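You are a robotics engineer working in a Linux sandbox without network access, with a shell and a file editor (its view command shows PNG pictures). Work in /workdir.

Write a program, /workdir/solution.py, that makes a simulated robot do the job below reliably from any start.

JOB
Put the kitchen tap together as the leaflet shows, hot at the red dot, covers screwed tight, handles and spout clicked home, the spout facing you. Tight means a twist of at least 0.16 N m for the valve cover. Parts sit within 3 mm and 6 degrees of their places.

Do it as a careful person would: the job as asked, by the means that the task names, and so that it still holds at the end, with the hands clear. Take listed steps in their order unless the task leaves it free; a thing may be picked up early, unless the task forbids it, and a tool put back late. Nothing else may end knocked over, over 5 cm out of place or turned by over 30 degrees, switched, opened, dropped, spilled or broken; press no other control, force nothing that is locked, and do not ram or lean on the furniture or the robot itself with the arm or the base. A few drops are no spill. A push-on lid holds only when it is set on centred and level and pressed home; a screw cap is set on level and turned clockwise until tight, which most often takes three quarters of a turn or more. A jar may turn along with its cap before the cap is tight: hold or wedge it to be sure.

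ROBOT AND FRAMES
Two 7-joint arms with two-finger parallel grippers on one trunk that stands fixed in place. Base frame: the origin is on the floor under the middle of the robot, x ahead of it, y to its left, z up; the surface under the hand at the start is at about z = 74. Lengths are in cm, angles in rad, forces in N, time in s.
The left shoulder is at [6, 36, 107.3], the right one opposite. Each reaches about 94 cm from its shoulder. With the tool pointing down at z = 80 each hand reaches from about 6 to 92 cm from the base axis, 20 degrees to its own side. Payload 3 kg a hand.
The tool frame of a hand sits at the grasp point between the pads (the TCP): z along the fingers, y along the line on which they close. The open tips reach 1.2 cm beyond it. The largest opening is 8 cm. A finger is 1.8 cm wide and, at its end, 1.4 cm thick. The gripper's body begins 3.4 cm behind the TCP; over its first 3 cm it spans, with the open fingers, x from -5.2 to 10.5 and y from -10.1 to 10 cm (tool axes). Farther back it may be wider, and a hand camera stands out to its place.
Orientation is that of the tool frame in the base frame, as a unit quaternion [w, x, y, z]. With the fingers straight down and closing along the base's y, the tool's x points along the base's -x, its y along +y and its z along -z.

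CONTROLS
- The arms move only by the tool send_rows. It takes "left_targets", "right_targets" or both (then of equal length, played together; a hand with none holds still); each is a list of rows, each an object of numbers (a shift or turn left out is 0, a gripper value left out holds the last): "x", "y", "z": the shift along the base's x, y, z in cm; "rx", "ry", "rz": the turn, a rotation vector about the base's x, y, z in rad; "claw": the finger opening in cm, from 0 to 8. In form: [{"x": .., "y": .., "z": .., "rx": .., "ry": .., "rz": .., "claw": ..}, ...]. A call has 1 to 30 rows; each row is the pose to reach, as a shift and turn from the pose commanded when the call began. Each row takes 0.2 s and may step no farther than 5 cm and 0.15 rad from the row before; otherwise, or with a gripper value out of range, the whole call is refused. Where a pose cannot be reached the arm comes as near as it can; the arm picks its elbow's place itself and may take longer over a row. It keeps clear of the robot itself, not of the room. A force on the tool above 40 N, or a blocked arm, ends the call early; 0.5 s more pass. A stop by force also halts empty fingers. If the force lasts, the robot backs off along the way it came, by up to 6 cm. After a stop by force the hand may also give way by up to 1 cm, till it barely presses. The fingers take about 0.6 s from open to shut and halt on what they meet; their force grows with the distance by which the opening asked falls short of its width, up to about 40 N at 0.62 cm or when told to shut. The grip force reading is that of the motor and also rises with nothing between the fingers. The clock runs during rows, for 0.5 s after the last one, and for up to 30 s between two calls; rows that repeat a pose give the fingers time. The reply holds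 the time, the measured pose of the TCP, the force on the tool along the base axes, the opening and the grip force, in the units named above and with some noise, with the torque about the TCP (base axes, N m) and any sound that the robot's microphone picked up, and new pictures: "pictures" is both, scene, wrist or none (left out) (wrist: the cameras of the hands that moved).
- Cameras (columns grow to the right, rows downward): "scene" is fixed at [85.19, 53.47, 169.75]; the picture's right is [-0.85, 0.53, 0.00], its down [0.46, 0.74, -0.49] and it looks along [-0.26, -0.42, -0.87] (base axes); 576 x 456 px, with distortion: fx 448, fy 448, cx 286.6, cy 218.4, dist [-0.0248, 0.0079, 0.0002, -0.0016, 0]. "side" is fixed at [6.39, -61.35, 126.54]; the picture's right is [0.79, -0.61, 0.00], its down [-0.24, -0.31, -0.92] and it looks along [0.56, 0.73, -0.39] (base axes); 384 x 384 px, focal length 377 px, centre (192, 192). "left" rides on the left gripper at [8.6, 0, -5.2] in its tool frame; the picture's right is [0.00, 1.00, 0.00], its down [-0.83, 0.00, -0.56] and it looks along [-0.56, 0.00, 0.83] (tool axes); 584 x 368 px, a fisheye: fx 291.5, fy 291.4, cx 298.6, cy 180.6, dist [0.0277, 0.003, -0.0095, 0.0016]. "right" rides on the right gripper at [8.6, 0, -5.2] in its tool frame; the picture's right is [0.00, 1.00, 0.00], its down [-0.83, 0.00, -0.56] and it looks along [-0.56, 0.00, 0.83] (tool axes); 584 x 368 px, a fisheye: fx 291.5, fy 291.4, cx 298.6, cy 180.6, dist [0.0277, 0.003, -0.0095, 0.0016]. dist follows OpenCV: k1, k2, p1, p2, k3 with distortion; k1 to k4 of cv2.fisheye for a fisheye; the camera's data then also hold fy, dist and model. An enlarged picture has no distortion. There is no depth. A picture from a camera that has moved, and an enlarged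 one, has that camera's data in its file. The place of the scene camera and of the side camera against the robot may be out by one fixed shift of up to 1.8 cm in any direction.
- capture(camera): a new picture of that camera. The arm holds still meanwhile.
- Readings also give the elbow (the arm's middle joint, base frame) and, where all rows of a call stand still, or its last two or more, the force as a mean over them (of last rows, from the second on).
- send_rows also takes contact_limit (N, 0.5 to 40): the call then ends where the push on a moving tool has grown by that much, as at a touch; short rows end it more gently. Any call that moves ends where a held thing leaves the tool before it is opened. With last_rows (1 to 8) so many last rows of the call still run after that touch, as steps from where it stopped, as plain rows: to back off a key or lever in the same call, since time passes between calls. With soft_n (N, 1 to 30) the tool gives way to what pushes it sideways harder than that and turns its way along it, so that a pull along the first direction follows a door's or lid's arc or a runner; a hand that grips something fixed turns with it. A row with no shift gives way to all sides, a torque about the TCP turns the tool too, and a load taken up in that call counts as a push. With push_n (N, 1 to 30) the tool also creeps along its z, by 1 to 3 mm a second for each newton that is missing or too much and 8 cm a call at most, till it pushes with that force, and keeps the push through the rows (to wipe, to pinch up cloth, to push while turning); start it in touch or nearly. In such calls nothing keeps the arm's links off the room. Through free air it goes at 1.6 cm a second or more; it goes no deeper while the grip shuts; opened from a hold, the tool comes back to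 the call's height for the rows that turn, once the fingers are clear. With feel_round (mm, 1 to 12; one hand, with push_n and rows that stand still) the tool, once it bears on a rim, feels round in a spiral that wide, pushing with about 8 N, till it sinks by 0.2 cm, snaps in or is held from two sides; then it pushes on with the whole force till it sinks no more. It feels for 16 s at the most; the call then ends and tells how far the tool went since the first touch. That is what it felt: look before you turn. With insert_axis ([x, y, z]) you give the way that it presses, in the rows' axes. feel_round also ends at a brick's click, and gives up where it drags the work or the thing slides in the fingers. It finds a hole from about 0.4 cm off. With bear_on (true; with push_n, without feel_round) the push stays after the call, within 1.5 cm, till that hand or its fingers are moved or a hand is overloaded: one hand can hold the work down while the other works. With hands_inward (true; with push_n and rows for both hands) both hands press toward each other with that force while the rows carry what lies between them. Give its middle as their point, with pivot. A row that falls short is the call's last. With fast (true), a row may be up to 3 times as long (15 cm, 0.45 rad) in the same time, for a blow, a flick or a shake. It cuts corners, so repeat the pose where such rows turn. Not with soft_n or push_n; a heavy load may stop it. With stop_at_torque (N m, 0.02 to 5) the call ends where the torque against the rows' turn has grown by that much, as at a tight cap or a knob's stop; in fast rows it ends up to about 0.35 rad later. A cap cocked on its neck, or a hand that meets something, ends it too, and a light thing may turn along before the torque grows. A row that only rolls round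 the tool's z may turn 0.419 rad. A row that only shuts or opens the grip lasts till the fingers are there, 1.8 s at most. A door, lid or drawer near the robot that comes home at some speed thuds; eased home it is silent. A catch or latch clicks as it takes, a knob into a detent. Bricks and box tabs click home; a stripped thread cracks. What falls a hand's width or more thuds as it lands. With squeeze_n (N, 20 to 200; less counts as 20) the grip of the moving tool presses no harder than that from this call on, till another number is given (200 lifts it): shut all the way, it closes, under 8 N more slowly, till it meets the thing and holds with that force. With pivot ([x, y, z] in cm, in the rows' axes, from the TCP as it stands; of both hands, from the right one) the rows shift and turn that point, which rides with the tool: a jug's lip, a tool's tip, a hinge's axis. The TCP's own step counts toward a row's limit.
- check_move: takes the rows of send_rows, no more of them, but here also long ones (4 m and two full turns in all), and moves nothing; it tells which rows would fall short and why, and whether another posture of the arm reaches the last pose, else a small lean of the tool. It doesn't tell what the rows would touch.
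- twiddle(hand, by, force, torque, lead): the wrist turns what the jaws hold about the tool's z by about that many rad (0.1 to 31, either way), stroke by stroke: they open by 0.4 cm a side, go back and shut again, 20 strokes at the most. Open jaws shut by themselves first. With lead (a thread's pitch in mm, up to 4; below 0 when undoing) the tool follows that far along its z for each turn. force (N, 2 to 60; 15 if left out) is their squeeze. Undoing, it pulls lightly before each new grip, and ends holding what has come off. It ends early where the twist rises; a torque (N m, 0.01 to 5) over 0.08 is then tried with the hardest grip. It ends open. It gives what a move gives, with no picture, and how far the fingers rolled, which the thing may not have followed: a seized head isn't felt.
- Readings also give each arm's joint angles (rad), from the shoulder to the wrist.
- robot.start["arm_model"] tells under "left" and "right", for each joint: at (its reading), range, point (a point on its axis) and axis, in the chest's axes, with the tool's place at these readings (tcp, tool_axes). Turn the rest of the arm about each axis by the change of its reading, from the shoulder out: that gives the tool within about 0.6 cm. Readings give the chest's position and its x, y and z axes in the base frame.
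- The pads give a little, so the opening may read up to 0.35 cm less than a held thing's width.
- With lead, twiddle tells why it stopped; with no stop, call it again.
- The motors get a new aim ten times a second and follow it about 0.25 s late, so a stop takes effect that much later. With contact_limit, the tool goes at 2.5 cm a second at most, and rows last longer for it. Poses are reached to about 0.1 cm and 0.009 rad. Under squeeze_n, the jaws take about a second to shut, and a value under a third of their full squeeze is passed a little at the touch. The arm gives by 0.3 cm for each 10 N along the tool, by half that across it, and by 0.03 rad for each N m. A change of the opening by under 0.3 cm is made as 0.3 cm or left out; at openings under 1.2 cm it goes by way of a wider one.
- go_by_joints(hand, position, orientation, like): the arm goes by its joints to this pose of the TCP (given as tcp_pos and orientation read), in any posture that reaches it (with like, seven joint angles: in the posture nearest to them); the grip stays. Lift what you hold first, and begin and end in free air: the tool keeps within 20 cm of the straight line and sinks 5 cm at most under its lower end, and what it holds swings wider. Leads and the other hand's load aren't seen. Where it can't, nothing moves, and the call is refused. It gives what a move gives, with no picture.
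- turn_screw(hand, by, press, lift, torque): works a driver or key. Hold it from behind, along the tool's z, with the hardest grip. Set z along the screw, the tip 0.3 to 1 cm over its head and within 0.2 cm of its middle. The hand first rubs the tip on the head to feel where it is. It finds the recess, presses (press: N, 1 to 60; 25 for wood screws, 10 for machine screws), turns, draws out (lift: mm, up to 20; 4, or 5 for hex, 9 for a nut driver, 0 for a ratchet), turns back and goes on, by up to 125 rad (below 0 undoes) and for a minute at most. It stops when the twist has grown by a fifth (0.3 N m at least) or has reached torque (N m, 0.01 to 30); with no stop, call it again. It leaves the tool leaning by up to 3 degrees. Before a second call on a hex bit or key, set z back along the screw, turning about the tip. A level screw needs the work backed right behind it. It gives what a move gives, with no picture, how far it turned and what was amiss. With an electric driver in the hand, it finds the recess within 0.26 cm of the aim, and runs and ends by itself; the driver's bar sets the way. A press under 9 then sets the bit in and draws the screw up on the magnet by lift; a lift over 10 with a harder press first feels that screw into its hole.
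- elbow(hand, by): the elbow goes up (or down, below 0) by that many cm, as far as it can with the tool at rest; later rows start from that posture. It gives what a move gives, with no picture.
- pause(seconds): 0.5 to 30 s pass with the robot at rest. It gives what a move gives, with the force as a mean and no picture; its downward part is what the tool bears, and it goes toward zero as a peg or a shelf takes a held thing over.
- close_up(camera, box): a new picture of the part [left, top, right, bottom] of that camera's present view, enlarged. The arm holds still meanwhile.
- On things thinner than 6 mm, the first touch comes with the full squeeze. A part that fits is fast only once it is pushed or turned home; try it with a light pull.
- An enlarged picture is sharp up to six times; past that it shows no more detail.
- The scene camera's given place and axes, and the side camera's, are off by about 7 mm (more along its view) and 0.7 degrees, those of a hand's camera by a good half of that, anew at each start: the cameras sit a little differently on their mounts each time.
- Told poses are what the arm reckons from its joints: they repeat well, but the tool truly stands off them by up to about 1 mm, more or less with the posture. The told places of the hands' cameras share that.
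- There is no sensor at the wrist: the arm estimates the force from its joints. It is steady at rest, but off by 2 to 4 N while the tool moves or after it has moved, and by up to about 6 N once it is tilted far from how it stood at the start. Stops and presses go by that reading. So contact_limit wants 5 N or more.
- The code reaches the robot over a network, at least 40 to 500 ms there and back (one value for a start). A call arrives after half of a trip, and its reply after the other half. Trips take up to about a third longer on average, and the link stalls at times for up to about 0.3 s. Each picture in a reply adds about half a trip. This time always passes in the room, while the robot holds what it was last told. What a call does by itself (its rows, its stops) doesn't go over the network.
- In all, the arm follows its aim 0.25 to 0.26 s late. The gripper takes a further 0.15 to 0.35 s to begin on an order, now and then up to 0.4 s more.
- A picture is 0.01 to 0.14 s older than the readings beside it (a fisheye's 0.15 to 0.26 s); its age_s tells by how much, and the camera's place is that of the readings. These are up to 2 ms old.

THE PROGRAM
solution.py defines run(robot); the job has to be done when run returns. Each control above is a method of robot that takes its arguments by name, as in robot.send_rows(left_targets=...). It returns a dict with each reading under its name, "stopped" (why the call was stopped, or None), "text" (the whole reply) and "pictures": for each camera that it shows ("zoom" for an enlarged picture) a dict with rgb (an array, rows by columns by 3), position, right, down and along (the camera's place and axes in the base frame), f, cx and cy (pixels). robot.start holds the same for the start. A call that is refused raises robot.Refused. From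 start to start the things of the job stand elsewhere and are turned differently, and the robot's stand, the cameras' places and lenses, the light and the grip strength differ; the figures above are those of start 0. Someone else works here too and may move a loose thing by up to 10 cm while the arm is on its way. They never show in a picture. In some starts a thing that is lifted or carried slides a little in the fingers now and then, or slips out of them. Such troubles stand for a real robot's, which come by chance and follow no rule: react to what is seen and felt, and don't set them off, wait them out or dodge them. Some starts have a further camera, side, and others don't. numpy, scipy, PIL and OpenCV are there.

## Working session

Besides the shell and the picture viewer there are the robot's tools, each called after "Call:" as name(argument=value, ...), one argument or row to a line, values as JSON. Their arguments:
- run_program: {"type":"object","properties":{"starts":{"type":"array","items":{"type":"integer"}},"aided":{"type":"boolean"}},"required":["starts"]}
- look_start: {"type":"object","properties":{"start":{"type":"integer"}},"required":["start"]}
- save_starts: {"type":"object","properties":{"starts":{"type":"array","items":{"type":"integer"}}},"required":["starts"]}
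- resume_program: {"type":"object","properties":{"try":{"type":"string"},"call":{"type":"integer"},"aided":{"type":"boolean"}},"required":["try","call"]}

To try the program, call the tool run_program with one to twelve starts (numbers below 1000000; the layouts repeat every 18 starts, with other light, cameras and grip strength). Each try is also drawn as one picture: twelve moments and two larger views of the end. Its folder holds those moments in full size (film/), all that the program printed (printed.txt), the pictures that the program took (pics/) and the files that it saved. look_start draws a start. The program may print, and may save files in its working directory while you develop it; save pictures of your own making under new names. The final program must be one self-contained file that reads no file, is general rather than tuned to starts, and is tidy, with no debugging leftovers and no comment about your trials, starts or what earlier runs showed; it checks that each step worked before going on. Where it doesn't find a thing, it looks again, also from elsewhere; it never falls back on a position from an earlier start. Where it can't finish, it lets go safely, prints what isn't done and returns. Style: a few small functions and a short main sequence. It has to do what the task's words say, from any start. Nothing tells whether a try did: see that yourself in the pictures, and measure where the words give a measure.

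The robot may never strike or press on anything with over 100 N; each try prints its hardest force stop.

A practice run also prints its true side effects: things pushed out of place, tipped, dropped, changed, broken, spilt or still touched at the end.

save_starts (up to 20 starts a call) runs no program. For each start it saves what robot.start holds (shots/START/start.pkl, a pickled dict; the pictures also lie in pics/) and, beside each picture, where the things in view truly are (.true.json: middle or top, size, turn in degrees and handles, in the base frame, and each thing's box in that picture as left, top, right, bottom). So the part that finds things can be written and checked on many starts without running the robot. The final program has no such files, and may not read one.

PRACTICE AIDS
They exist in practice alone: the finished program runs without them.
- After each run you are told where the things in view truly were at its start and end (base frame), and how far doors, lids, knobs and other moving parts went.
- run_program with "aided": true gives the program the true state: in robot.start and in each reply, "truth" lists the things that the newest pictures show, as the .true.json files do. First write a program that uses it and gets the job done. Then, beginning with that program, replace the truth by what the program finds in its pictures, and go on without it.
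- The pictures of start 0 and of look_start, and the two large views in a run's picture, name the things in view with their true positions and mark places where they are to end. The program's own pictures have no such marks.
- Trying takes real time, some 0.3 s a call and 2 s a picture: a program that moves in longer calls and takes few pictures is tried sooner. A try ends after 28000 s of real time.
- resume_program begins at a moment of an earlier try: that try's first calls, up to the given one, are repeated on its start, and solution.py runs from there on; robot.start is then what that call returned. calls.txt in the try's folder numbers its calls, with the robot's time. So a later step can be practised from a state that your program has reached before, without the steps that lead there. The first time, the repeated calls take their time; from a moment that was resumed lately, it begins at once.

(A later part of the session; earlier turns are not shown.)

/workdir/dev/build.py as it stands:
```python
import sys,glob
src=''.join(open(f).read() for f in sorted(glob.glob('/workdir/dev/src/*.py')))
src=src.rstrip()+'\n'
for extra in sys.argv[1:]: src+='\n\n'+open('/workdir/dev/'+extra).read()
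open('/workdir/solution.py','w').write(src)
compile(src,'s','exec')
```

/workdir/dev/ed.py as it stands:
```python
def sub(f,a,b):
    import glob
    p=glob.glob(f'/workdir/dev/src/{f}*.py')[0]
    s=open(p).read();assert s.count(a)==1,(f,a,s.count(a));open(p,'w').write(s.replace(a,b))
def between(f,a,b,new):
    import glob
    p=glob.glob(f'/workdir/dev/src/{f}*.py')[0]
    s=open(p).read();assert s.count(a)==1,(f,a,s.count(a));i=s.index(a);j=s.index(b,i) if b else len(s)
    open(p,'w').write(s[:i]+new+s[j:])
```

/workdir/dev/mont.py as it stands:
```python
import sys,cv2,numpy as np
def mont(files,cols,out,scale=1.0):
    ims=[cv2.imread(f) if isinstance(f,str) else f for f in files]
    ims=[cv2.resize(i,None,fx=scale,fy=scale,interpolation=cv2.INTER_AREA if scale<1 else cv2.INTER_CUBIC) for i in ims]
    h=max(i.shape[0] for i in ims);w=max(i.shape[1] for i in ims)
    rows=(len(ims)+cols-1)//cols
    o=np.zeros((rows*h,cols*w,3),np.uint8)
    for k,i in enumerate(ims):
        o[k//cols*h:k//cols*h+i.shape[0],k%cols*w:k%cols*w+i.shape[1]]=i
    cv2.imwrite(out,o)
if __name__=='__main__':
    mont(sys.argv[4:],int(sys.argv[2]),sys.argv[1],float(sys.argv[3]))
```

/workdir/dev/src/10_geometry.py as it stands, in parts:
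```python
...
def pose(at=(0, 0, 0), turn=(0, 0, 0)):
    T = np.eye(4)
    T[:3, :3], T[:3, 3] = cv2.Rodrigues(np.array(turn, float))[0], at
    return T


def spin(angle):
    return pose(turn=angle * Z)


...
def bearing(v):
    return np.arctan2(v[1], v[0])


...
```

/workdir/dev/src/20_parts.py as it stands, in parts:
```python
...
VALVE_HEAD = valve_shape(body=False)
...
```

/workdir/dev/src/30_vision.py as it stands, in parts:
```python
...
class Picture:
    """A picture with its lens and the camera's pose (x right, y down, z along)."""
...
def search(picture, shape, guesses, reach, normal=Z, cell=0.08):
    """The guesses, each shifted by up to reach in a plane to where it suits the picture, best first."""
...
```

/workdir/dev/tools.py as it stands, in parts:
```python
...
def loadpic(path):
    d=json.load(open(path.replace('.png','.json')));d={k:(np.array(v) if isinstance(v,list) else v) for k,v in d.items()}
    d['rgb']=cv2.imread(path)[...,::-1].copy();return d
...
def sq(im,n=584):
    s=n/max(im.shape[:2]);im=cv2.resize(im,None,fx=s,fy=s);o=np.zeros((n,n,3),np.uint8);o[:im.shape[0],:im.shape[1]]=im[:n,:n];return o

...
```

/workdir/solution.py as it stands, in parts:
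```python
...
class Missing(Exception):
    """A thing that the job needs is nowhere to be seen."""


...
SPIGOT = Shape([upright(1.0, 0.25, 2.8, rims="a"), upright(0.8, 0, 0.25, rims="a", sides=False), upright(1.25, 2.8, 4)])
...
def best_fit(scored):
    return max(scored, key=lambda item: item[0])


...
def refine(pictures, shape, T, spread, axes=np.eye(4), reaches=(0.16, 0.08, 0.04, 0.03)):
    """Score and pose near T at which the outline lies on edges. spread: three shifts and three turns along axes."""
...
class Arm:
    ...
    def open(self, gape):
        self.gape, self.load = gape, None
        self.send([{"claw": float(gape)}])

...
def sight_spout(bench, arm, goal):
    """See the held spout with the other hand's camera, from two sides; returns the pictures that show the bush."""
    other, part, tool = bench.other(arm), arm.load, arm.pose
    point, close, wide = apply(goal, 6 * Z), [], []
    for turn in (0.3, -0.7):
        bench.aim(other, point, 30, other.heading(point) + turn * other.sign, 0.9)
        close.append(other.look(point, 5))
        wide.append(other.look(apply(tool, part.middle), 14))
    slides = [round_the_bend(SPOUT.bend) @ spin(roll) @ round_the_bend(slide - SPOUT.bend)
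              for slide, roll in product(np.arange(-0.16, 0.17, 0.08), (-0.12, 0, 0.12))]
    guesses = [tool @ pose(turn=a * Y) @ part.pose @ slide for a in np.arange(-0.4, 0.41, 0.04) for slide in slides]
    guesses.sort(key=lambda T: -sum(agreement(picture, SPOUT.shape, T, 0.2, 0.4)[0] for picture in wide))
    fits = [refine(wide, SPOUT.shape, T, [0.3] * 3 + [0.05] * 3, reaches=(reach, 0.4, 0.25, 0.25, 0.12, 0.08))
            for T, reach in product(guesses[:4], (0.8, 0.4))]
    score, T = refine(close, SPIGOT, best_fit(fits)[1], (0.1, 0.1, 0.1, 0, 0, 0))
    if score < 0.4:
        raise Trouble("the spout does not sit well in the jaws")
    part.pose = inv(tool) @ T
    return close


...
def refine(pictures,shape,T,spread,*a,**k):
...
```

```bash
cd /workdir/dev; cat > e8.py <<'E'
from ed import *
sub('70','''    score, T = refine(close, SPIGOT, best_fit(fits)[1], (0.1, 0.1, 0.1, 0, 0, 0))
    if score < 0.4:
''','''    score, T = refine(close, SPIGOT, best_fit(fits)[1], [0.15] * 3 + [0] * 3, reaches=(0.35, 0.2, 0.1, 0.05, 0.03))
    if score < 0.35:
''')
E
python3 e8.py; python3 build.py; rm -rf src_bak_095; cp -r src src_bak_095; awk 'length>120{print FILENAME": "FNR}' ../solution.py; wc -l ../solution.py
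python3 - <<'E'
import ast,re,collections
src=open('/workdir/solution.py').read();t=ast.parse(src)
defs=[]
for n in ast.walk(t):
    if isinstance(n,(ast.FunctionDef,ast.ClassDef)): defs.append(n.name)
    elif isinstance(n,ast.Name) and isinstance(n.ctx,ast.Store): defs.append(n.id)
    elif isinstance(n,ast.Attribute) and isinstance(n.ctx,ast.Store): defs.append(n.attr)
    elif isinstance(n,ast.alias): defs.append(n.asname or n.name)
use=collections.Counter([n.id for n in ast.walk(t) if isinstance(n,ast.Name) and isinstance(n.ctx,ast.Load)]+[n.attr for n in ast.walk(t) if isinstance(n,ast.Attribute) and isinstance(n.ctx,ast.Load)])
print('unused',sorted({d for d in defs if not use[d]}))
for f in ast.walk(t):
    if isinstance(f,ast.FunctionDef):
        loads={n.id for n in ast.walk(f) if isinstance(n,ast.Name) and isinstance(n.ctx,ast.Load)}
        st={n.id for n in ast.walk(f) if isinstance(n,ast.Name) and isinstance(n.ctx,ast.Store)}|{a.arg for a in f.args.args}
        if st-loads-{'_','self'}: print(f.name,st-loads-{'_','self'})
        if f.end_lineno-f.lineno>28: print('long',f.name,f.end_lineno-f.lineno)
print(re.findall(r'(?i).{20}(?:start \d|trial|debug|truth|pickle|open\([\'"f]).{20}',src))
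E
grep -n "print(" ../solution.py
```

```text
1704 ../solution.py
unused ['_', '__call__', '__init__', 'run']
long scan 29
[]
1676:            print(f"Trying again: {trouble}.")
1697:        print("The tap is together.")
1700:        print(f"Stopped: {reason}. Not done: {left or 'the last check of the handles'}.")
1704:        print("The hands could not be taken clear.")
```

```bash
cd /workdir/dev; sed -i 's/\bMissing\b/Stuck/g' src/*.py m_*.py; python3 - <<'E'
from ed import *
sub('10','"""A thing that the job needs is nowhere to be seen."""','"""The job cannot be finished."""')
E
python3 build.py; rm -rf src_bak_095; cp -r src src_bak_095; grep -n "Stuck" ../solution.py; tail -n 22 ../solution.py; md5sum ../solution.py
```

```text
24:class Stuck(Exception):
1309:    raise Stuck(f"the {kind.name} is nowhere to be seen")
1620:    raise Stuck(f"the {kind.name} does not go home")
1637:    raise Stuck(f"the {place} handle does not stay square")
1677:    raise Stuck("a step failed again and again")
1698:    except Stuck as reason:
1703:    except Stuck:
        recover(bench)
    for arm in bench.arms:
        bench.park(arm)


def run(robot):
    bench = Bench(robot)
    try:
        persist(bench, Bench.measure)
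        persist(bench, Bench.survey)
        while bench.to_do:
            persist(bench, install_next)
        for place in ("hot", "cold"):
            persist(bench, square_up, place)
        print("The tap is together.")
    except Stuck as reason:
        left = ", ".join(f"{place} {kind.name}" for kind, place in bench.to_do)
        print(f"Stopped: {reason}. Not done: {left or 'the last check of the handles'}.")
    try:
        persist(bench, withdraw)
    except Stuck:
        print("The hands could not be taken clear.")
3ba799beaa08af5fd32d49555caf2605  ../solution.py
```

Call:
run_program(
  starts=[197,198,199,200,201,202,203,204,205,206,207,208],
)

```text
start 197: the program ran to its end; ended at 1034 s after 405 calls; force stops 0; side effects: none; picture: runs/095_start197/film.png
truly, at the start (base frame, cm): hot tap valve middle [47.1, 10.4, 77.0], turned -33.0 degrees; cold tap valve middle [59.9, -5.7, 77.0], turned 82.0 degrees; spout bush middle [79.1, 29.2, 75.4], turned 159.0 degrees; valve cover middle [71.5, 28.0, 75.3], turned -123.0 degrees; hot tap handle middle [61.8, -21.2, 75.6], turned 22.0 degrees; valve cover middle [72.5, 35.1, 75.3], turned 1.0 degrees; cold tap handle middle [56.1, -33.2, 75.6], turned -163.0 degrees; tap spout middle [77.7, -31.5, 75.2], turned -129.0 degrees; tap leaflet middle [95.0, 12.2, 87.3], turned -87.0 degrees
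truly, at the end (base frame, cm): hot tap valve middle [69.5, 6.5, 85.5], turned -31.0 degrees; cold tap valve middle [69.6, -8.5, 85.5], turned 150.0 degrees; spout bush middle [69.6, -1.0, 83.3], turned 145.0 degrees; valve cover middle [69.5, -8.5, 85.1], turned -125.0 degrees; hot tap handle middle [69.5, 6.5, 88.6], turned -1.0 degrees; valve cover middle [69.5, 6.5, 85.1], turned -19.0 degrees; cold tap handle middle [69.6, -8.5, 88.6], turned -180.0 degrees; tap spout middle [63.5, -1.0, 91.9], turned -90.0 degrees
Trying again: the cover is not where it was.
Trying again: the handle slipped out of the fingers.
Trying again: the handle slipped out of the fingers.
Trying again: the spout slipped out of the fingers.
The tap is together.

start 198: the program ran to its end; ended at 969 s after 341 calls; force stops 0; side effects: none; picture: runs/095_start198/film.png
truly, at the start (base frame, cm): hot tap valve middle [79.9, 9.4, 77.0], turned 50.0 degrees; cold tap valve middle [52.1, 29.0, 77.0], turned -117.0 degrees; spout bush middle [57.3, 22.6, 75.4], turned -11.0 degrees; valve cover middle [71.6, 47.5, 75.3], turned -61.0 degrees; hot tap handle middle [45.9, 3.0, 75.6], turned 135.0 degrees; valve cover middle [54.7, 43.4, 75.3], turned -149.0 degrees; cold tap handle middle [50.8, -12.5, 75.6], turned -40.0 degrees; tap spout middle [69.8, -16.6, 75.2], turned -122.0 degrees
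truly, at the end (base frame, cm): hot tap valve middle [64.5, 21.5, 85.5], turned 30.0 degrees; cold tap valve middle [64.6, 6.5, 85.5], turned -150.0 degrees; spout bush middle [64.5, 14.0, 83.3], turned -44.0 degrees; valve cover middle [64.5, 21.5, 85.1], turned -91.0 degrees; hot tap handle middle [64.5, 21.5, 88.6], turned -180.0 degrees; valve cover middle [64.5, 6.5, 85.1], turned 174.0 degrees; cold tap handle middle [64.6, 6.5, 88.6], turned -89.0 degrees; tap spout middle [58.5, 13.9, 91.9], turned -89.0 degrees
Trying again: the handle slipped out of the fingers.
The tap is together.

start 199: the program ran to its end; ended at 836 s after 312 calls; force stops 0; side effects: none; picture: runs/095_start199/film.png
truly, at the start (base frame, cm): hot tap valve middle [73.8, 22.3, 77.0], turned -110.0 degrees; cold tap valve middle [51.4, 28.0, 77.0], turned -1.0 degrees; spout bush middle [81.5, 7.4, 75.4], turned 56.0 degrees; valve cover middle [84.8, 21.4, 75.3], turned -34.0 degrees; hot tap handle middle [54.6, -28.9, 75.6], turned 47.0 degrees; valve cover middle [69.1, 27.9, 75.3], turned -12.0 degrees; cold tap handle middle [53.0, -41.9, 75.6], turned 65.0 degrees; tap spout middle [75.2, -31.8, 75.2], turned -126.0 degrees
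truly, at the end (base frame, cm): hot tap valve middle [69.5, 1.5, 85.5], turned -150.0 degrees; cold tap valve middle [69.5, -13.4, 85.5], turned 56.0 degrees; spout bush middle [69.6, -5.9, 83.3], turned 3.0 degrees; valve cover middle [69.5, -13.5, 85.1], turned -87.0 degrees; hot tap handle middle [69.5, 1.5, 88.6], turned 0.0 degrees; valve cover middle [69.5, 1.5, 85.1], turned -31.0 degrees; cold tap handle middle [69.5, -13.4, 88.6], turned 89.0 degrees; tap spout middle [63.5, -6.0, 91.9], turned -90.0 degrees
The tap is together.

start 200: the program ran to its end; ended at 750 s after 286 calls; force stops 0; side effects: none; picture: runs/095_start200/film.png
truly, at the start (base frame, cm): hot tap valve middle [64.7, 27.8, 77.0], turned 25.0 degrees; cold tap valve middle [78.5, 32.6, 77.0], turned 9.0 degrees; spout bush middle [53.2, -3.2, 75.4], turned -38.0 degrees; valve cover middle [70.9, 29.8, 75.3], turned -96.0 degrees; hot tap handle middle [51.0, -13.8, 75.6], turned 95.0 degrees; valve cover middle [57.6, 38.2, 75.3], turned 79.0 degrees; cold tap handle middle [46.8, -24.9, 75.6], turned 66.0 degrees; tap spout middle [72.8, -31.3, 75.2], turned -125.0 degrees
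truly, at the end (base frame, cm): hot tap valve middle [64.5, 6.5, 85.5], turned -30.0 degrees; cold tap valve middle [64.5, -8.5, 85.5], turned -29.0 degrees; spout bush middle [64.5, -1.1, 83.3], turned -36.0 degrees; valve cover middle [64.5, -8.5, 85.1], turned -119.0 degrees; hot tap handle middle [64.5, 6.5, 88.6], turned 90.0 degrees; valve cover middle [64.5, 6.5, 85.1], turned 43.0 degrees; cold tap handle middle [64.5, -8.5, 88.6], turned 90.0 degrees; tap spout middle [58.5, -0.9, 91.9], turned -91.0 degrees
The tap is together.

start 201: the program ran to its end; ended at 726 s after 284 calls; force stops 0; side effects: none; picture: runs/095_start201/film.png
truly, at the start (base frame, cm): hot tap valve middle [54.2, 22.9, 77.0], turned -173.0 degrees; cold tap valve middle [85.6, 39.6, 77.0], turned -60.0 degrees; spout bush middle [76.8, 1.2, 75.4], turned 126.0 degrees; valve cover middle [66.8, 37.0, 75.3], turned 18.0 degrees; hot tap handle middle [58.1, -15.2, 75.6], turned 84.0 degrees; valve cover middle [52.7, 32.0, 75.3], turned -119.0 degrees; cold tap handle middle [41.5, -7.8, 75.6], turned -30.0 degrees; tap spout middle [77.1, -25.2, 75.2], turned -118.0 degrees; tap leaflet middle [93.0, 14.6, 87.3], turned -86.0 degrees
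truly, at the end (base frame, cm): hot tap valve middle [64.5, 11.5, 85.5], turned 149.0 degrees; cold tap valve middle [64.5, -3.5, 85.5], turned -90.0 degrees; spout bush middle [64.6, 4.0, 83.3], turned 117.0 degrees; valve cover middle [64.5, 11.5, 85.1], turned 15.0 degrees; hot tap handle middle [64.5, 11.5, 88.6], turned 91.0 degrees; valve cover middle [64.5, -3.5, 85.1], turned -138.0 degrees; cold tap handle middle [64.5, -3.5, 88.6], turned -90.0 degrees; tap spout middle [58.5, 4.0, 91.9], turned -90.0 degrees
The tap is together.

start 202: the program ran to its end; ended at 782 s after 312 calls; force stops 0; side effects: none; picture: runs/095_start202/film.png
truly, at the start (base frame, cm): hot tap valve middle [86.1, -15.3, 77.0], turned 139.0 degrees; cold tap valve middle [84.6, -4.3, 77.0], turned 180.0 degrees; spout bush middle [55.5, -6.2, 75.4], turned -160.0 degrees; valve cover middle [81.1, 25.3, 75.3], turned 34.0 degrees; hot tap handle middle [56.1, -19.7, 75.6], turned -100.0 degrees; valve cover middle [71.6, 23.5, 75.3], turned 119.0 degrees; cold tap handle middle [50.9, -38.1, 75.6], turned 77.0 degrees; tap spout middle [84.3, -33.1, 75.2], turned -126.0 degrees
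truly, at the end (base frame, cm): hot tap valve middle [74.5, 1.5, 85.5], turned 152.0 degrees; cold tap valve middle [74.5, -13.5, 85.5], turned 90.0 degrees; spout bush middle [74.5, -6.0, 83.3], turned 160.0 degrees; valve cover middle [74.5, 1.5, 85.1], turned 13.0 degrees; hot tap handle middle [74.5, 1.5, 88.6], turned -90.0 degrees; valve cover middle [74.5, -13.5, 85.1], turned 130.0 degrees; cold tap handle middle [74.5, -13.5, 88.6], turned 91.0 degrees; tap spout middle [68.5, -6.1, 91.9], turned -90.0 degrees
The tap is together.

start 203: the program ran to its end; ended at 730 s after 292 calls; force stops 0; side effects: none; picture: runs/095_start203/film.png
truly, at the start (base frame, cm): hot tap valve middle [63.9, 13.6, 77.0], turned -170.0 degrees; cold tap valve middle [64.3, 2.7, 77.0], turned 86.0 degrees; spout bush middle [57.7, -10.9, 75.4], turned -105.0 degrees; valve cover middle [91.4, 26.7, 75.3], turned -160.0 degrees; hot tap handle middle [59.5, -19.7, 75.6], turned -93.0 degrees; valve cover middle [68.4, 35.3, 75.3], turned 111.0 degrees; cold tap handle middle [63.1, -29.9, 75.6], turned 43.0 degrees; tap spout middle [79.9, -31.5, 75.2], turned -129.0 degrees
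truly, at the end (base frame, cm): hot tap valve middle [74.5, 6.6, 85.5], turned 150.0 degrees; cold tap valve middle [74.5, -8.5, 85.5], turned 150.0 degrees; spout bush middle [74.5, -1.0, 83.3], turned -133.0 degrees; valve cover middle [74.5, -8.5, 85.1], turned 153.0 degrees; hot tap handle middle [74.5, 6.6, 88.6], turned -89.0 degrees; valve cover middle [74.5, 6.5, 85.1], turned 91.0 degrees; cold tap handle middle [74.5, -8.5, 88.6], turned 1.0 degrees; tap spout middle [68.5, -0.9, 91.9], turned -90.0 degrees
The tap is together.

start 204: the program ran to its end; ended at 845 s after 288 calls; force stops 0; side effects: none; picture: runs/095_start204/film.png
truly, at the start (base frame, cm): hot tap valve middle [80.2, 18.2, 77.0], turned 54.0 degrees; cold tap valve middle [49.8, 30.3, 77.0], turned 89.0 degrees; spout bush middle [64.5, 27.3, 75.4], turned 70.0 degrees; valve cover middle [78.4, 32.1, 75.3], turned -23.0 degrees; hot tap handle middle [59.8, -15.8, 75.6], turned 75.0 degrees; valve cover middle [63.1, 39.5, 75.3], turned -31.0 degrees; cold tap handle middle [71.1, -23.2, 75.6], turned -177.0 degrees; tap spout middle [83.5, -23.6, 75.2], turned -129.0 degrees
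truly, at the end (base frame, cm): hot tap valve middle [74.5, 11.6, 85.5], turned 91.0 degrees; cold tap valve middle [74.5, -3.5, 85.5], turned 90.0 degrees; spout bush middle [74.5, 4.0, 83.3], turned 82.0 degrees; valve cover middle [74.5, -3.5, 85.1], turned -1.0 degrees; hot tap handle middle [74.5, 11.6, 88.6], turned 90.0 degrees; valve cover middle [74.5, 11.5, 85.1], turned -46.0 degrees; cold tap handle middle [74.5, -3.5, 88.6], turned -180.0 degrees; tap spout middle [68.5, 4.1, 91.9], turned -90.0 degrees
The tap is together.

start 205: the program ran to its end; ended at 778 s after 310 calls; force stops 0; side effects: none; picture: runs/095_start205/film.png
truly, at the start (base frame, cm): hot tap valve middle [59.7, 15.3, 77.0], turned -42.0 degrees; cold tap valve middle [80.7, 10.1, 77.0], turned 34.0 degrees; spout bush middle [71.4, 49.4, 75.4], turned -3.0 degrees; valve cover middle [92.6, 31.3, 75.3], turned 84.0 degrees; hot tap handle middle [46.9, 0.2, 75.6], turned 57.0 degrees; valve cover middle [81.9, 38.2, 75.3], turned -119.0 degrees; cold tap handle middle [55.5, -19.7, 75.6], turned -18.0 degrees; tap spout middle [76.5, -23.1, 75.2], turned -130.0 degrees
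truly, at the end (base frame, cm): hot tap valve middle [69.5, 16.5, 85.5], turned -150.0 degrees; cold tap valve middle [69.5, 1.6, 85.5], turned 151.0 degrees; spout bush middle [69.5, 9.0, 83.3], turned -2.0 degrees; valve cover middle [69.5, 1.5, 85.1], turned 160.0 degrees; hot tap handle middle [69.5, 16.5, 88.6], turned 90.0 degrees; valve cover middle [69.5, 16.5, 85.1], turned -139.0 degrees; cold tap handle middle [69.5, 1.6, 88.6], turned -1.0 degrees; tap spout middle [63.5, 9.0, 91.9], turned -89.0 degrees
Trying again: the cover slipped out of the fingers.
The tap is together.

start 206: the program ran to its end; ended at 927 s after 340 calls; force stops 0; side effects: none; picture: runs/095_start206/film.png
truly, at the start (base frame, cm): hot tap valve middle [46.2, 27.8, 77.0], turned -15.0 degrees; cold tap valve middle [54.3, -3.3, 77.0], turned 62.0 degrees; spout bush middle [42.9, -7.9, 75.4], turned -141.0 degrees; valve cover middle [78.9, 18.7, 75.3], turned -74.0 degrees; hot tap handle middle [52.8, -19.6, 75.6], turned 133.0 degrees; valve cover middle [68.0, 42.3, 75.3], turned -90.0 degrees; cold tap handle middle [56.2, -31.3, 75.6], turned 94.0 degrees; tap spout middle [73.4, -27.6, 75.2], turned -133.0 degrees
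truly, at the end (base frame, cm): hot tap valve middle [64.5, 6.5, 85.5], turned -31.0 degrees; cold tap valve middle [64.6, -8.5, 85.5], turned -29.0 degrees; spout bush middle [64.5, -0.9, 83.3], turned 38.0 degrees; valve cover middle [64.5, -8.5, 85.1], turned -114.0 degrees; hot tap handle middle [64.5, 6.5, 88.6], turned -180.0 degrees; valve cover middle [64.5, 6.5, 85.1], turned -127.0 degrees; cold tap handle middle [64.6, -8.5, 88.6], turned 90.0 degrees; tap spout middle [58.5, -1.0, 91.9], turned -90.0 degrees
Trying again: the bush slipped out of the fingers.
The tap is together.

start 207: the program ran to its end; ended at 1129 s after 388 calls; force stops 0; side effects: none; picture: runs/095_start207/film.png
truly, at the start (base frame, cm): hot tap valve middle [63.5, -9.5, 77.0], turned 67.0 degrees; cold tap valve middle [64.1, 8.8, 77.0], turned -17.0 degrees; spout bush middle [68.4, 21.6, 75.4], turned -141.0 degrees; valve cover middle [83.8, 22.8, 75.3], turned -159.0 degrees; hot tap handle middle [47.0, -8.3, 75.6], turned -137.0 degrees; valve cover middle [78.6, 31.9, 75.3], turned -179.0 degrees; cold tap handle middle [55.3, -27.3, 75.6], turned -136.0 degrees; tap spout middle [82.4, -38.2, 75.2], turned -154.0 degrees
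truly, at the end (base frame, cm): hot tap valve middle [74.5, 1.5, 85.5], turned 30.0 degrees; cold tap valve middle [74.6, -13.5, 85.5], turned -151.0 degrees; spout bush middle [74.5, -6.0, 83.3], turned -132.0 degrees; valve cover middle [74.5, -13.5, 85.1], turned -155.0 degrees; hot tap handle middle [74.5, 1.5, 88.6], turned -179.0 degrees; valve cover middle [74.5, 1.5, 85.1], turned 159.0 degrees; cold tap handle middle [74.6, -13.5, 88.6], turned -180.0 degrees; tap spout middle [68.5, -6.1, 91.9], turned -89.0 degrees
Trying again: the valve slipped out of the fingers.
Trying again: the valve slipped out of the fingers.
Trying again: the valve slipped out of the fingers.
Trying again: the cover is not where it was.
Trying again: the handle slipped out of the fingers.
The tap is together.

start 208: the program ran to its end; ended at 775 s after 287 calls; force stops 0; side effects: none; picture: runs/095_start208/film.png
truly, at the start (base frame, cm): hot tap valve middle [63.8, 47.8, 77.0], turned 149.0 degrees; cold tap valve middle [47.3, 23.3, 77.0], turned -106.0 degrees; spout bush middle [83.9, 32.4, 75.4], turned 14.0 degrees; valve cover middle [67.5, 39.7, 75.3], turned 172.0 degrees; hot tap handle middle [49.0, -22.8, 75.6], turned -156.0 degrees; valve cover middle [47.7, 36.4, 75.3], turned -94.0 degrees; cold tap handle middle [57.8, -21.8, 75.6], turned 88.0 degrees; tap spout middle [70.7, -16.8, 75.2], turned -121.0 degrees
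truly, at the end (base frame, cm): hot tap valve middle [64.6, 16.5, 85.5], turned 94.0 degrees; cold tap valve middle [64.5, 1.5, 85.5], turned -150.0 degrees; spout bush middle [64.6, 9.0, 83.3], turned -5.0 degrees; valve cover middle [64.5, 16.5, 85.1], turned 158.0 degrees; hot tap handle middle [64.6, 16.5, 88.6], turned -90.0 degrees; valve cover middle [64.5, 1.5, 85.1], turned -127.0 degrees; cold tap handle middle [64.5, 1.5, 88.6], turned 90.0 degrees; tap spout middle [58.5, 9.0, 91.9], turned -90.0 degrees
The tap is together.
```

```bash
cd /workdir/runs; grep -h "seen valve" 06[89]_start*/log.txt 07[1567]_start*/log.txt 089*/log.txt 090*/log.txt 094*/log.txt | awk '{print $NF}' | sort -n | uniq -c | tr '\n' ';'; echo; ls 095_start199 | head; ls 095_start199/pics/*.png | xargs -n1 basename | sed -n 28,75p | tr '\n' ' '; sed -n 74,135p 095_start199/calls.txt | awk '{printf "%s:%s ",$1,substr($4,1,5)}'
```

```text
      1 -10);      2 -3);      3 -2);     32 -1);    132 0);     20 1);      1 3);      1 32);
calls.txt
film
film.png
pics
printed.txt
solution.py
053_zoom.png 055_zoom.png 056_zoom.png 059_zoom.png 060_zoom.png 065_left.png 066_zoom.png 067_zoom.png 071_left.png 072_zoom.png 073_zoom.png 074_zoom.png 077_left.png 078_zoom.png 084_right.png 085_zoom.png 086_zoom.png 089_right.png 090_zoom.png 092_right.png 098_left.png 099_zoom.png 102_zoom.png 108_zoom.png 109_zoom.png 117_zoom.png 124_right.png 125_zoom.png 128_zoom.png 135_zoom.png 136_zoom.png 144_zoom.png 151_left.png 152_zoom.png 154_zoom.png 160_zoom.png 161_zoom.png 169_zoom.png 183_zoom.png 187_left.png 188_zoom.png 190_zoom.png 196_zoom.png 197_zoom.png 205_zoom.png 218_zoom.png 222_right.png 223_zoom.png 74:captu 75:send_ 76:check 77:send_ 78:send_ 79:captu 80:close 81:send_ 82:close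 83:send_ 84:send_ 85:send_ 86:send_ 87:close 88:close 89:send_ 90:send_ 91:send_ 92:send_ 93:send_ 94:send_ 95:close 96:send_ 97:check 98:send_ 99:send_ 100:send_ 101:captu 102:close 103:send_ 104:close 105:send_ 106:send_ 107:send_ 108:send_ 109:elbow 110:close 111:close 112:send_ 113:send_ 114:send_ 115:send_ 116:send_ 117:send_ 118:close 119:send_ 120:elbow 121:check 122:send_ 123:send_ 124:captu 125:close 126:send_ 127:close 128:send_ 129:send_ 130:send_ 131:send_ 132:close 133:close 134:send_ 135:send_ 
```

View /workdir/runs/095_start199/film.png

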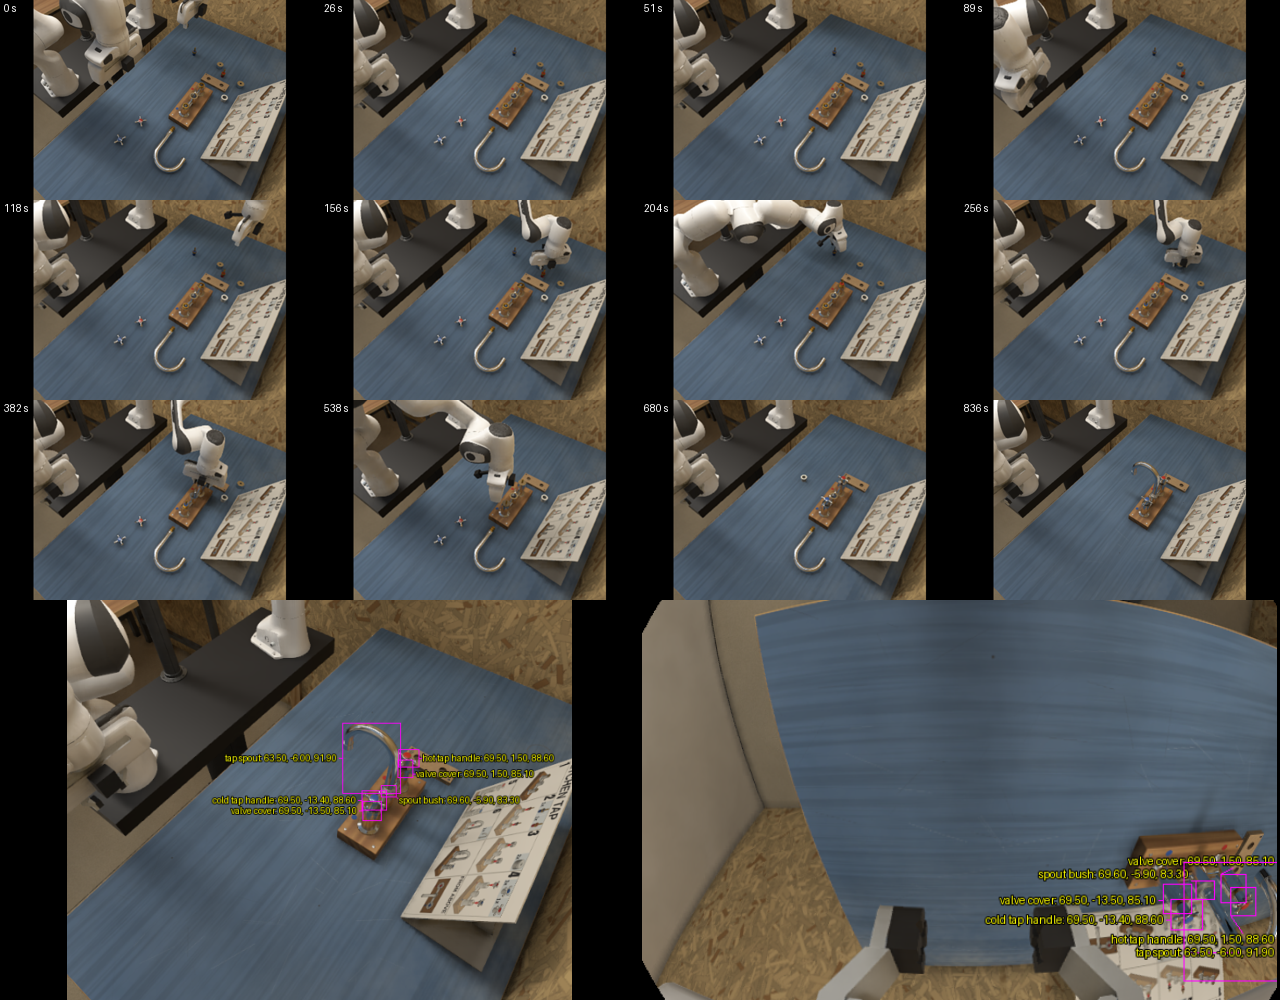

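```bash
cd /workdir/runs; grep -H "seen valve" 06[89]_start*/log.txt 07[1567]_start*/log.txt 089*/log.txt 090*/log.txt 094*/log.txt | grep -E " (-10|32)\)"; for f in $(grep -l -E "seen valve.* (-10|32)\)" 06[89]_start*/log.txt 07[1567]_start*/log.txt 089*/log.txt 090*/log.txt 094*/log.txt); do grep -B16 -E "seen valve.* (-10|32)\)" $f | cut -c1-150 | grep -v check_place; done; cd ../dev; python3 - <<'E'
from tools import *
ims=[sq(cv2.imread(f'/workdir/runs/095_start199/pics/{n}_zoom.png')) for n in ('090','099','102','108','109','117')]
mont(ims,3,'a.png',.6)
E
```

```text
071_start114/log.txt:  seen valve True (0.08, -10)
075_start135/log.txt:  seen valve True (0.08, 32)
   fit 34 check_load valve 0.95 [73.38 -2.89 91.38  0.11 59.39]
   fit 35 check_load valve 0.95 [73.36 -2.89 91.38  0.29 59.44]
   load True 2.18 [ 0.01 -0.01 -0.03] [-0. -0.  0.] true-fit None
   fit 36 socket_shift POST 1.17 [74.57 -3.38 74.    0.   -0.39]
  shift [0.11 0.1  0.  ]
  push 8 left 0.01 off [ 0.02 -0.04] F [-0.7, -2.1, -1.0] False
   fit 37 inspect VALVE_HEAD 0.6 [74.49 -3.35 82.56  0.   88.75]
   fit 38 inspect VALVE_HEAD 0.59 [74.5  -3.35 82.56  0.   29.19]
   fit 39 inspect VALVE_HEAD 0.6 [74.5  -3.35 82.56  0.   37.73]
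   fit 40 inspect VALVE_HEAD 0.72 [74.5  -3.35 82.56  0.   51.84]
   fit 41 inspect VALVE_HEAD 0.73 [74.5  -3.35 82.55  0.   49.31]
  seen valve True (0.08, -10)
   fit 38 check_load valve 0.51 [72.01  5.28 89.91  1.99 62.51]
   fit 39 check_load valve 0.72 [72.12  5.18 89.96  1.58 89.31]
  LOAD True 2.5 [-0.1  -0.14 -0.14] [-0.33 -0.03 -0.39] true-fit None
   fit 40 socket_shift POST 1.16 [74.53  1.41 74.    0.    0.12]
  shift [ 0.05 -0.06  0.  ]
  push 8 left 0.53 off [-0.02  0.06] F [-2.5, -1.3, 0.8] True
   fit 41 inspect VALVE_HEAD 0.9 [74.46  1.45 82.55  0.   92.19]
   fit 42 inspect VALVE_HEAD 0.88 [74.46  1.45 82.55  0.   32.2 ]
   fit 43 inspect VALVE_HEAD 0.88 [74.46  1.45 82.56  0.   32.2 ]
   fit 44 inspect VALVE_HEAD 0.89 [74.46  1.45 82.56  0.   32.24]
   fit 45 inspect VALVE_HEAD 0.88 [74.46  1.45 82.56  0.   32.17]
  seen valve True (0.08, 32)
```

View /workdir/dev/a.png

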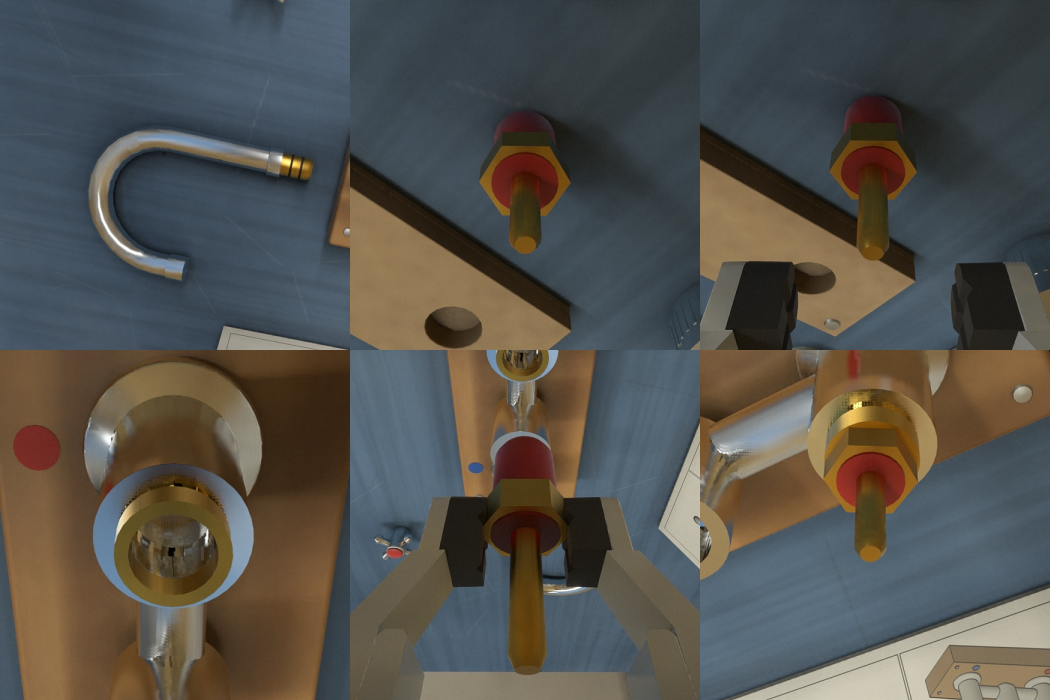

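```bash
cd /workdir/dev; python3 - <<'E'
from tools import *
ims=[]
for n in ('125','128','136','144'):
    d=loadpic(f'/workdir/runs/095_start199/pics/{n}_zoom.png');p=Picture(d)
    if n=='144':
        T0=pose((69.5,-13.45,82.55));T=search(p,VALVE_HEAD,[T0@spin(a) for a in np.arange(0,1.05,.05)],1.5)[0]
        s,T=refine([p],VALVE_HEAD,T,(.1,.1,.1,0,0,.05));print(s,np.degrees(bearing(T[:3,0])))
    ims.append(sq(d['rgb'][...,::-1].copy()))
mont(ims,4,'a.png',.5)
E
```

```text
0.9313708510787345 0.366333212299515
```

View /workdir/dev/a.png

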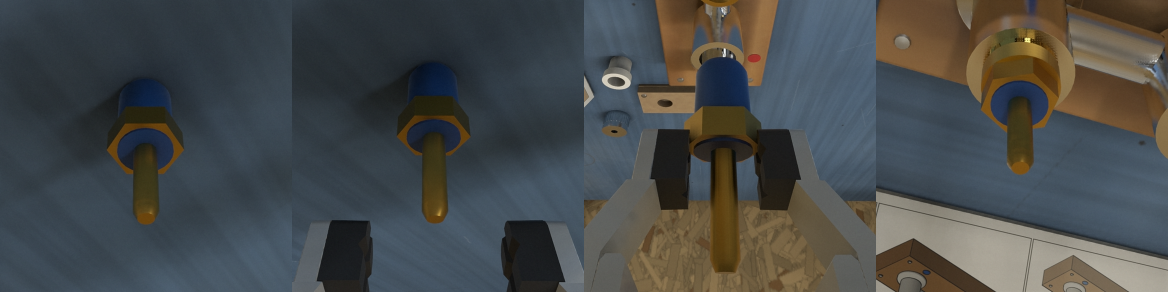

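```bash
cd /workdir/runs; sed -n 135,312p 095_start199/calls.txt | awk '{printf "%s:%s@%d ",$1,substr($4,1,3),$2}' | fold -w 200; ls 095_start199/pics/*.png | xargs -n1 basename | sed -n '64,$p' | tr '\n' ' '
```

```text
135:sen@267 136:sen@274 137:sen@275 138:sen@277 139:sen@280 140:clo@280 141:che@281 142:sen@282 143:sen@284 144:sen@289 145:sen@290 146:twi@357 147:twi@381 148:sen@382 149:sen@385 150:sen@387 151:clo@
387 152:che@390 153:sen@391 154:sen@393 155:cap@393 156:clo@394 157:sen@397 158:clo@397 159:sen@400 160:sen@402 161:sen@404 162:sen@408 163:clo@408 164:clo@408 165:sen@411 166:sen@412 167:sen@419 168:
sen@420 169:sen@422 170:sen@424 171:clo@424 172:sen@429 173:che@429 174:sen@431 175:sen@435 176:sen@439 177:twi@509 178:twi@533 179:sen@534 180:sen@536 181:sen@538 182:clo@538 183:che@539 184:sen@541 
185:sen@544 186:cap@544 187:clo@544 188:sen@548 189:clo@548 190:sen@552 191:sen@553 192:sen@555 193:sen@558 194:clo@559 195:clo@559 196:sen@562 197:sen@564 198:sen@570 199:sen@571 200:sen@576 201:sen@
577 202:sen@578 203:sen@581 204:sen@583 205:clo@583 206:che@585 207:sen@586 208:sen@589 209:cap@589 210:clo@590 211:sen@593 212:clo@593 213:sen@597 214:sen@598 215:sen@600 216:sen@603 217:clo@603 218:
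clo@604 219:sen@607 220:sen@609 221:sen@612 222:sen@617 223:sen@621 224:sen@622 225:sen@625 226:sen@627 227:clo@627 228:sen@633 229:che@633 230:sen@634 231:sen@638 232:cap@639 233:clo@639 234:sen@642 
235:clo@642 236:sen@646 237:sen@648 238:sen@650 239:sen@653 240:clo@653 241:sen@658 242:sen@663 243:sen@665 244:sen@667 245:sen@670 246:cap@670 247:clo@670 248:sen@680 249:elb@681 250:che@681 251:sen@
682 252:sen@686 253:cap@687 254:clo@687 255:sen@690 256:clo@690 257:sen@694 258:sen@696 259:sen@698 260:sen@700 261:clo@701 262:clo@701 263:sen@704 264:sen@705 265:sen@709 266:sen@727 267:sen@728 268:
sen@731 269:sen@733 270:clo@733 271:che@733 272:sen@734 273:sen@736 274:sen@741 275:sen@743 276:sen@749 277:sen@750 278:sen@753 279:sen@755 280:clo@755 281:che@756 282:sen@757 283:sen@761 284:cap@762 
285:clo@762 286:sen@765 287:clo@765 288:sen@769 289:sen@770 290:sen@772 291:sen@777 292:sen@781 293:sen@785 294:clo@785 295:clo@785 296:sen@787 297:clo@788 298:clo@788 299:sen@794 300:sen@795 301:sen@
802 302:sen@807 303:sen@808 304:sen@810 305:sen@814 306:sen@818 307:clo@818 308:sen@825 309:clo@825 310:sen@830 311:clo@830 312:sen@835 161_zoom.png 169_zoom.png 183_zoom.png 187_left.png 188_zoom.png 190_zoom.png 196_zoom.png 197_zoom.png 205_zoom.png 218_zoom.png 222_right.png 223_zoom.png 225_zoom.png 230_zoom.png 231_zoom.png 242_zoom.png 246_right.png 247_zoom.png 249_zoom.png 255_zoom.png 256_zoom.png 265_zoom.png 271_left.png 272_zoom.png 274_zoom.png 279_zoom.png 285_left.png 286_zoom.png 293_right.png 294_zoom.png 296_zoom.png 301_zoom.png 302_zoom.png 311_zoom.png 321_zoom.png 325_right.png 326_zoom.png 329_zoom.png 336_zoom.png 337_zoom.png 339_zoom.png 340_zoom.png 350_zoom.png 352_zoom.png 354_zoom.png 
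```

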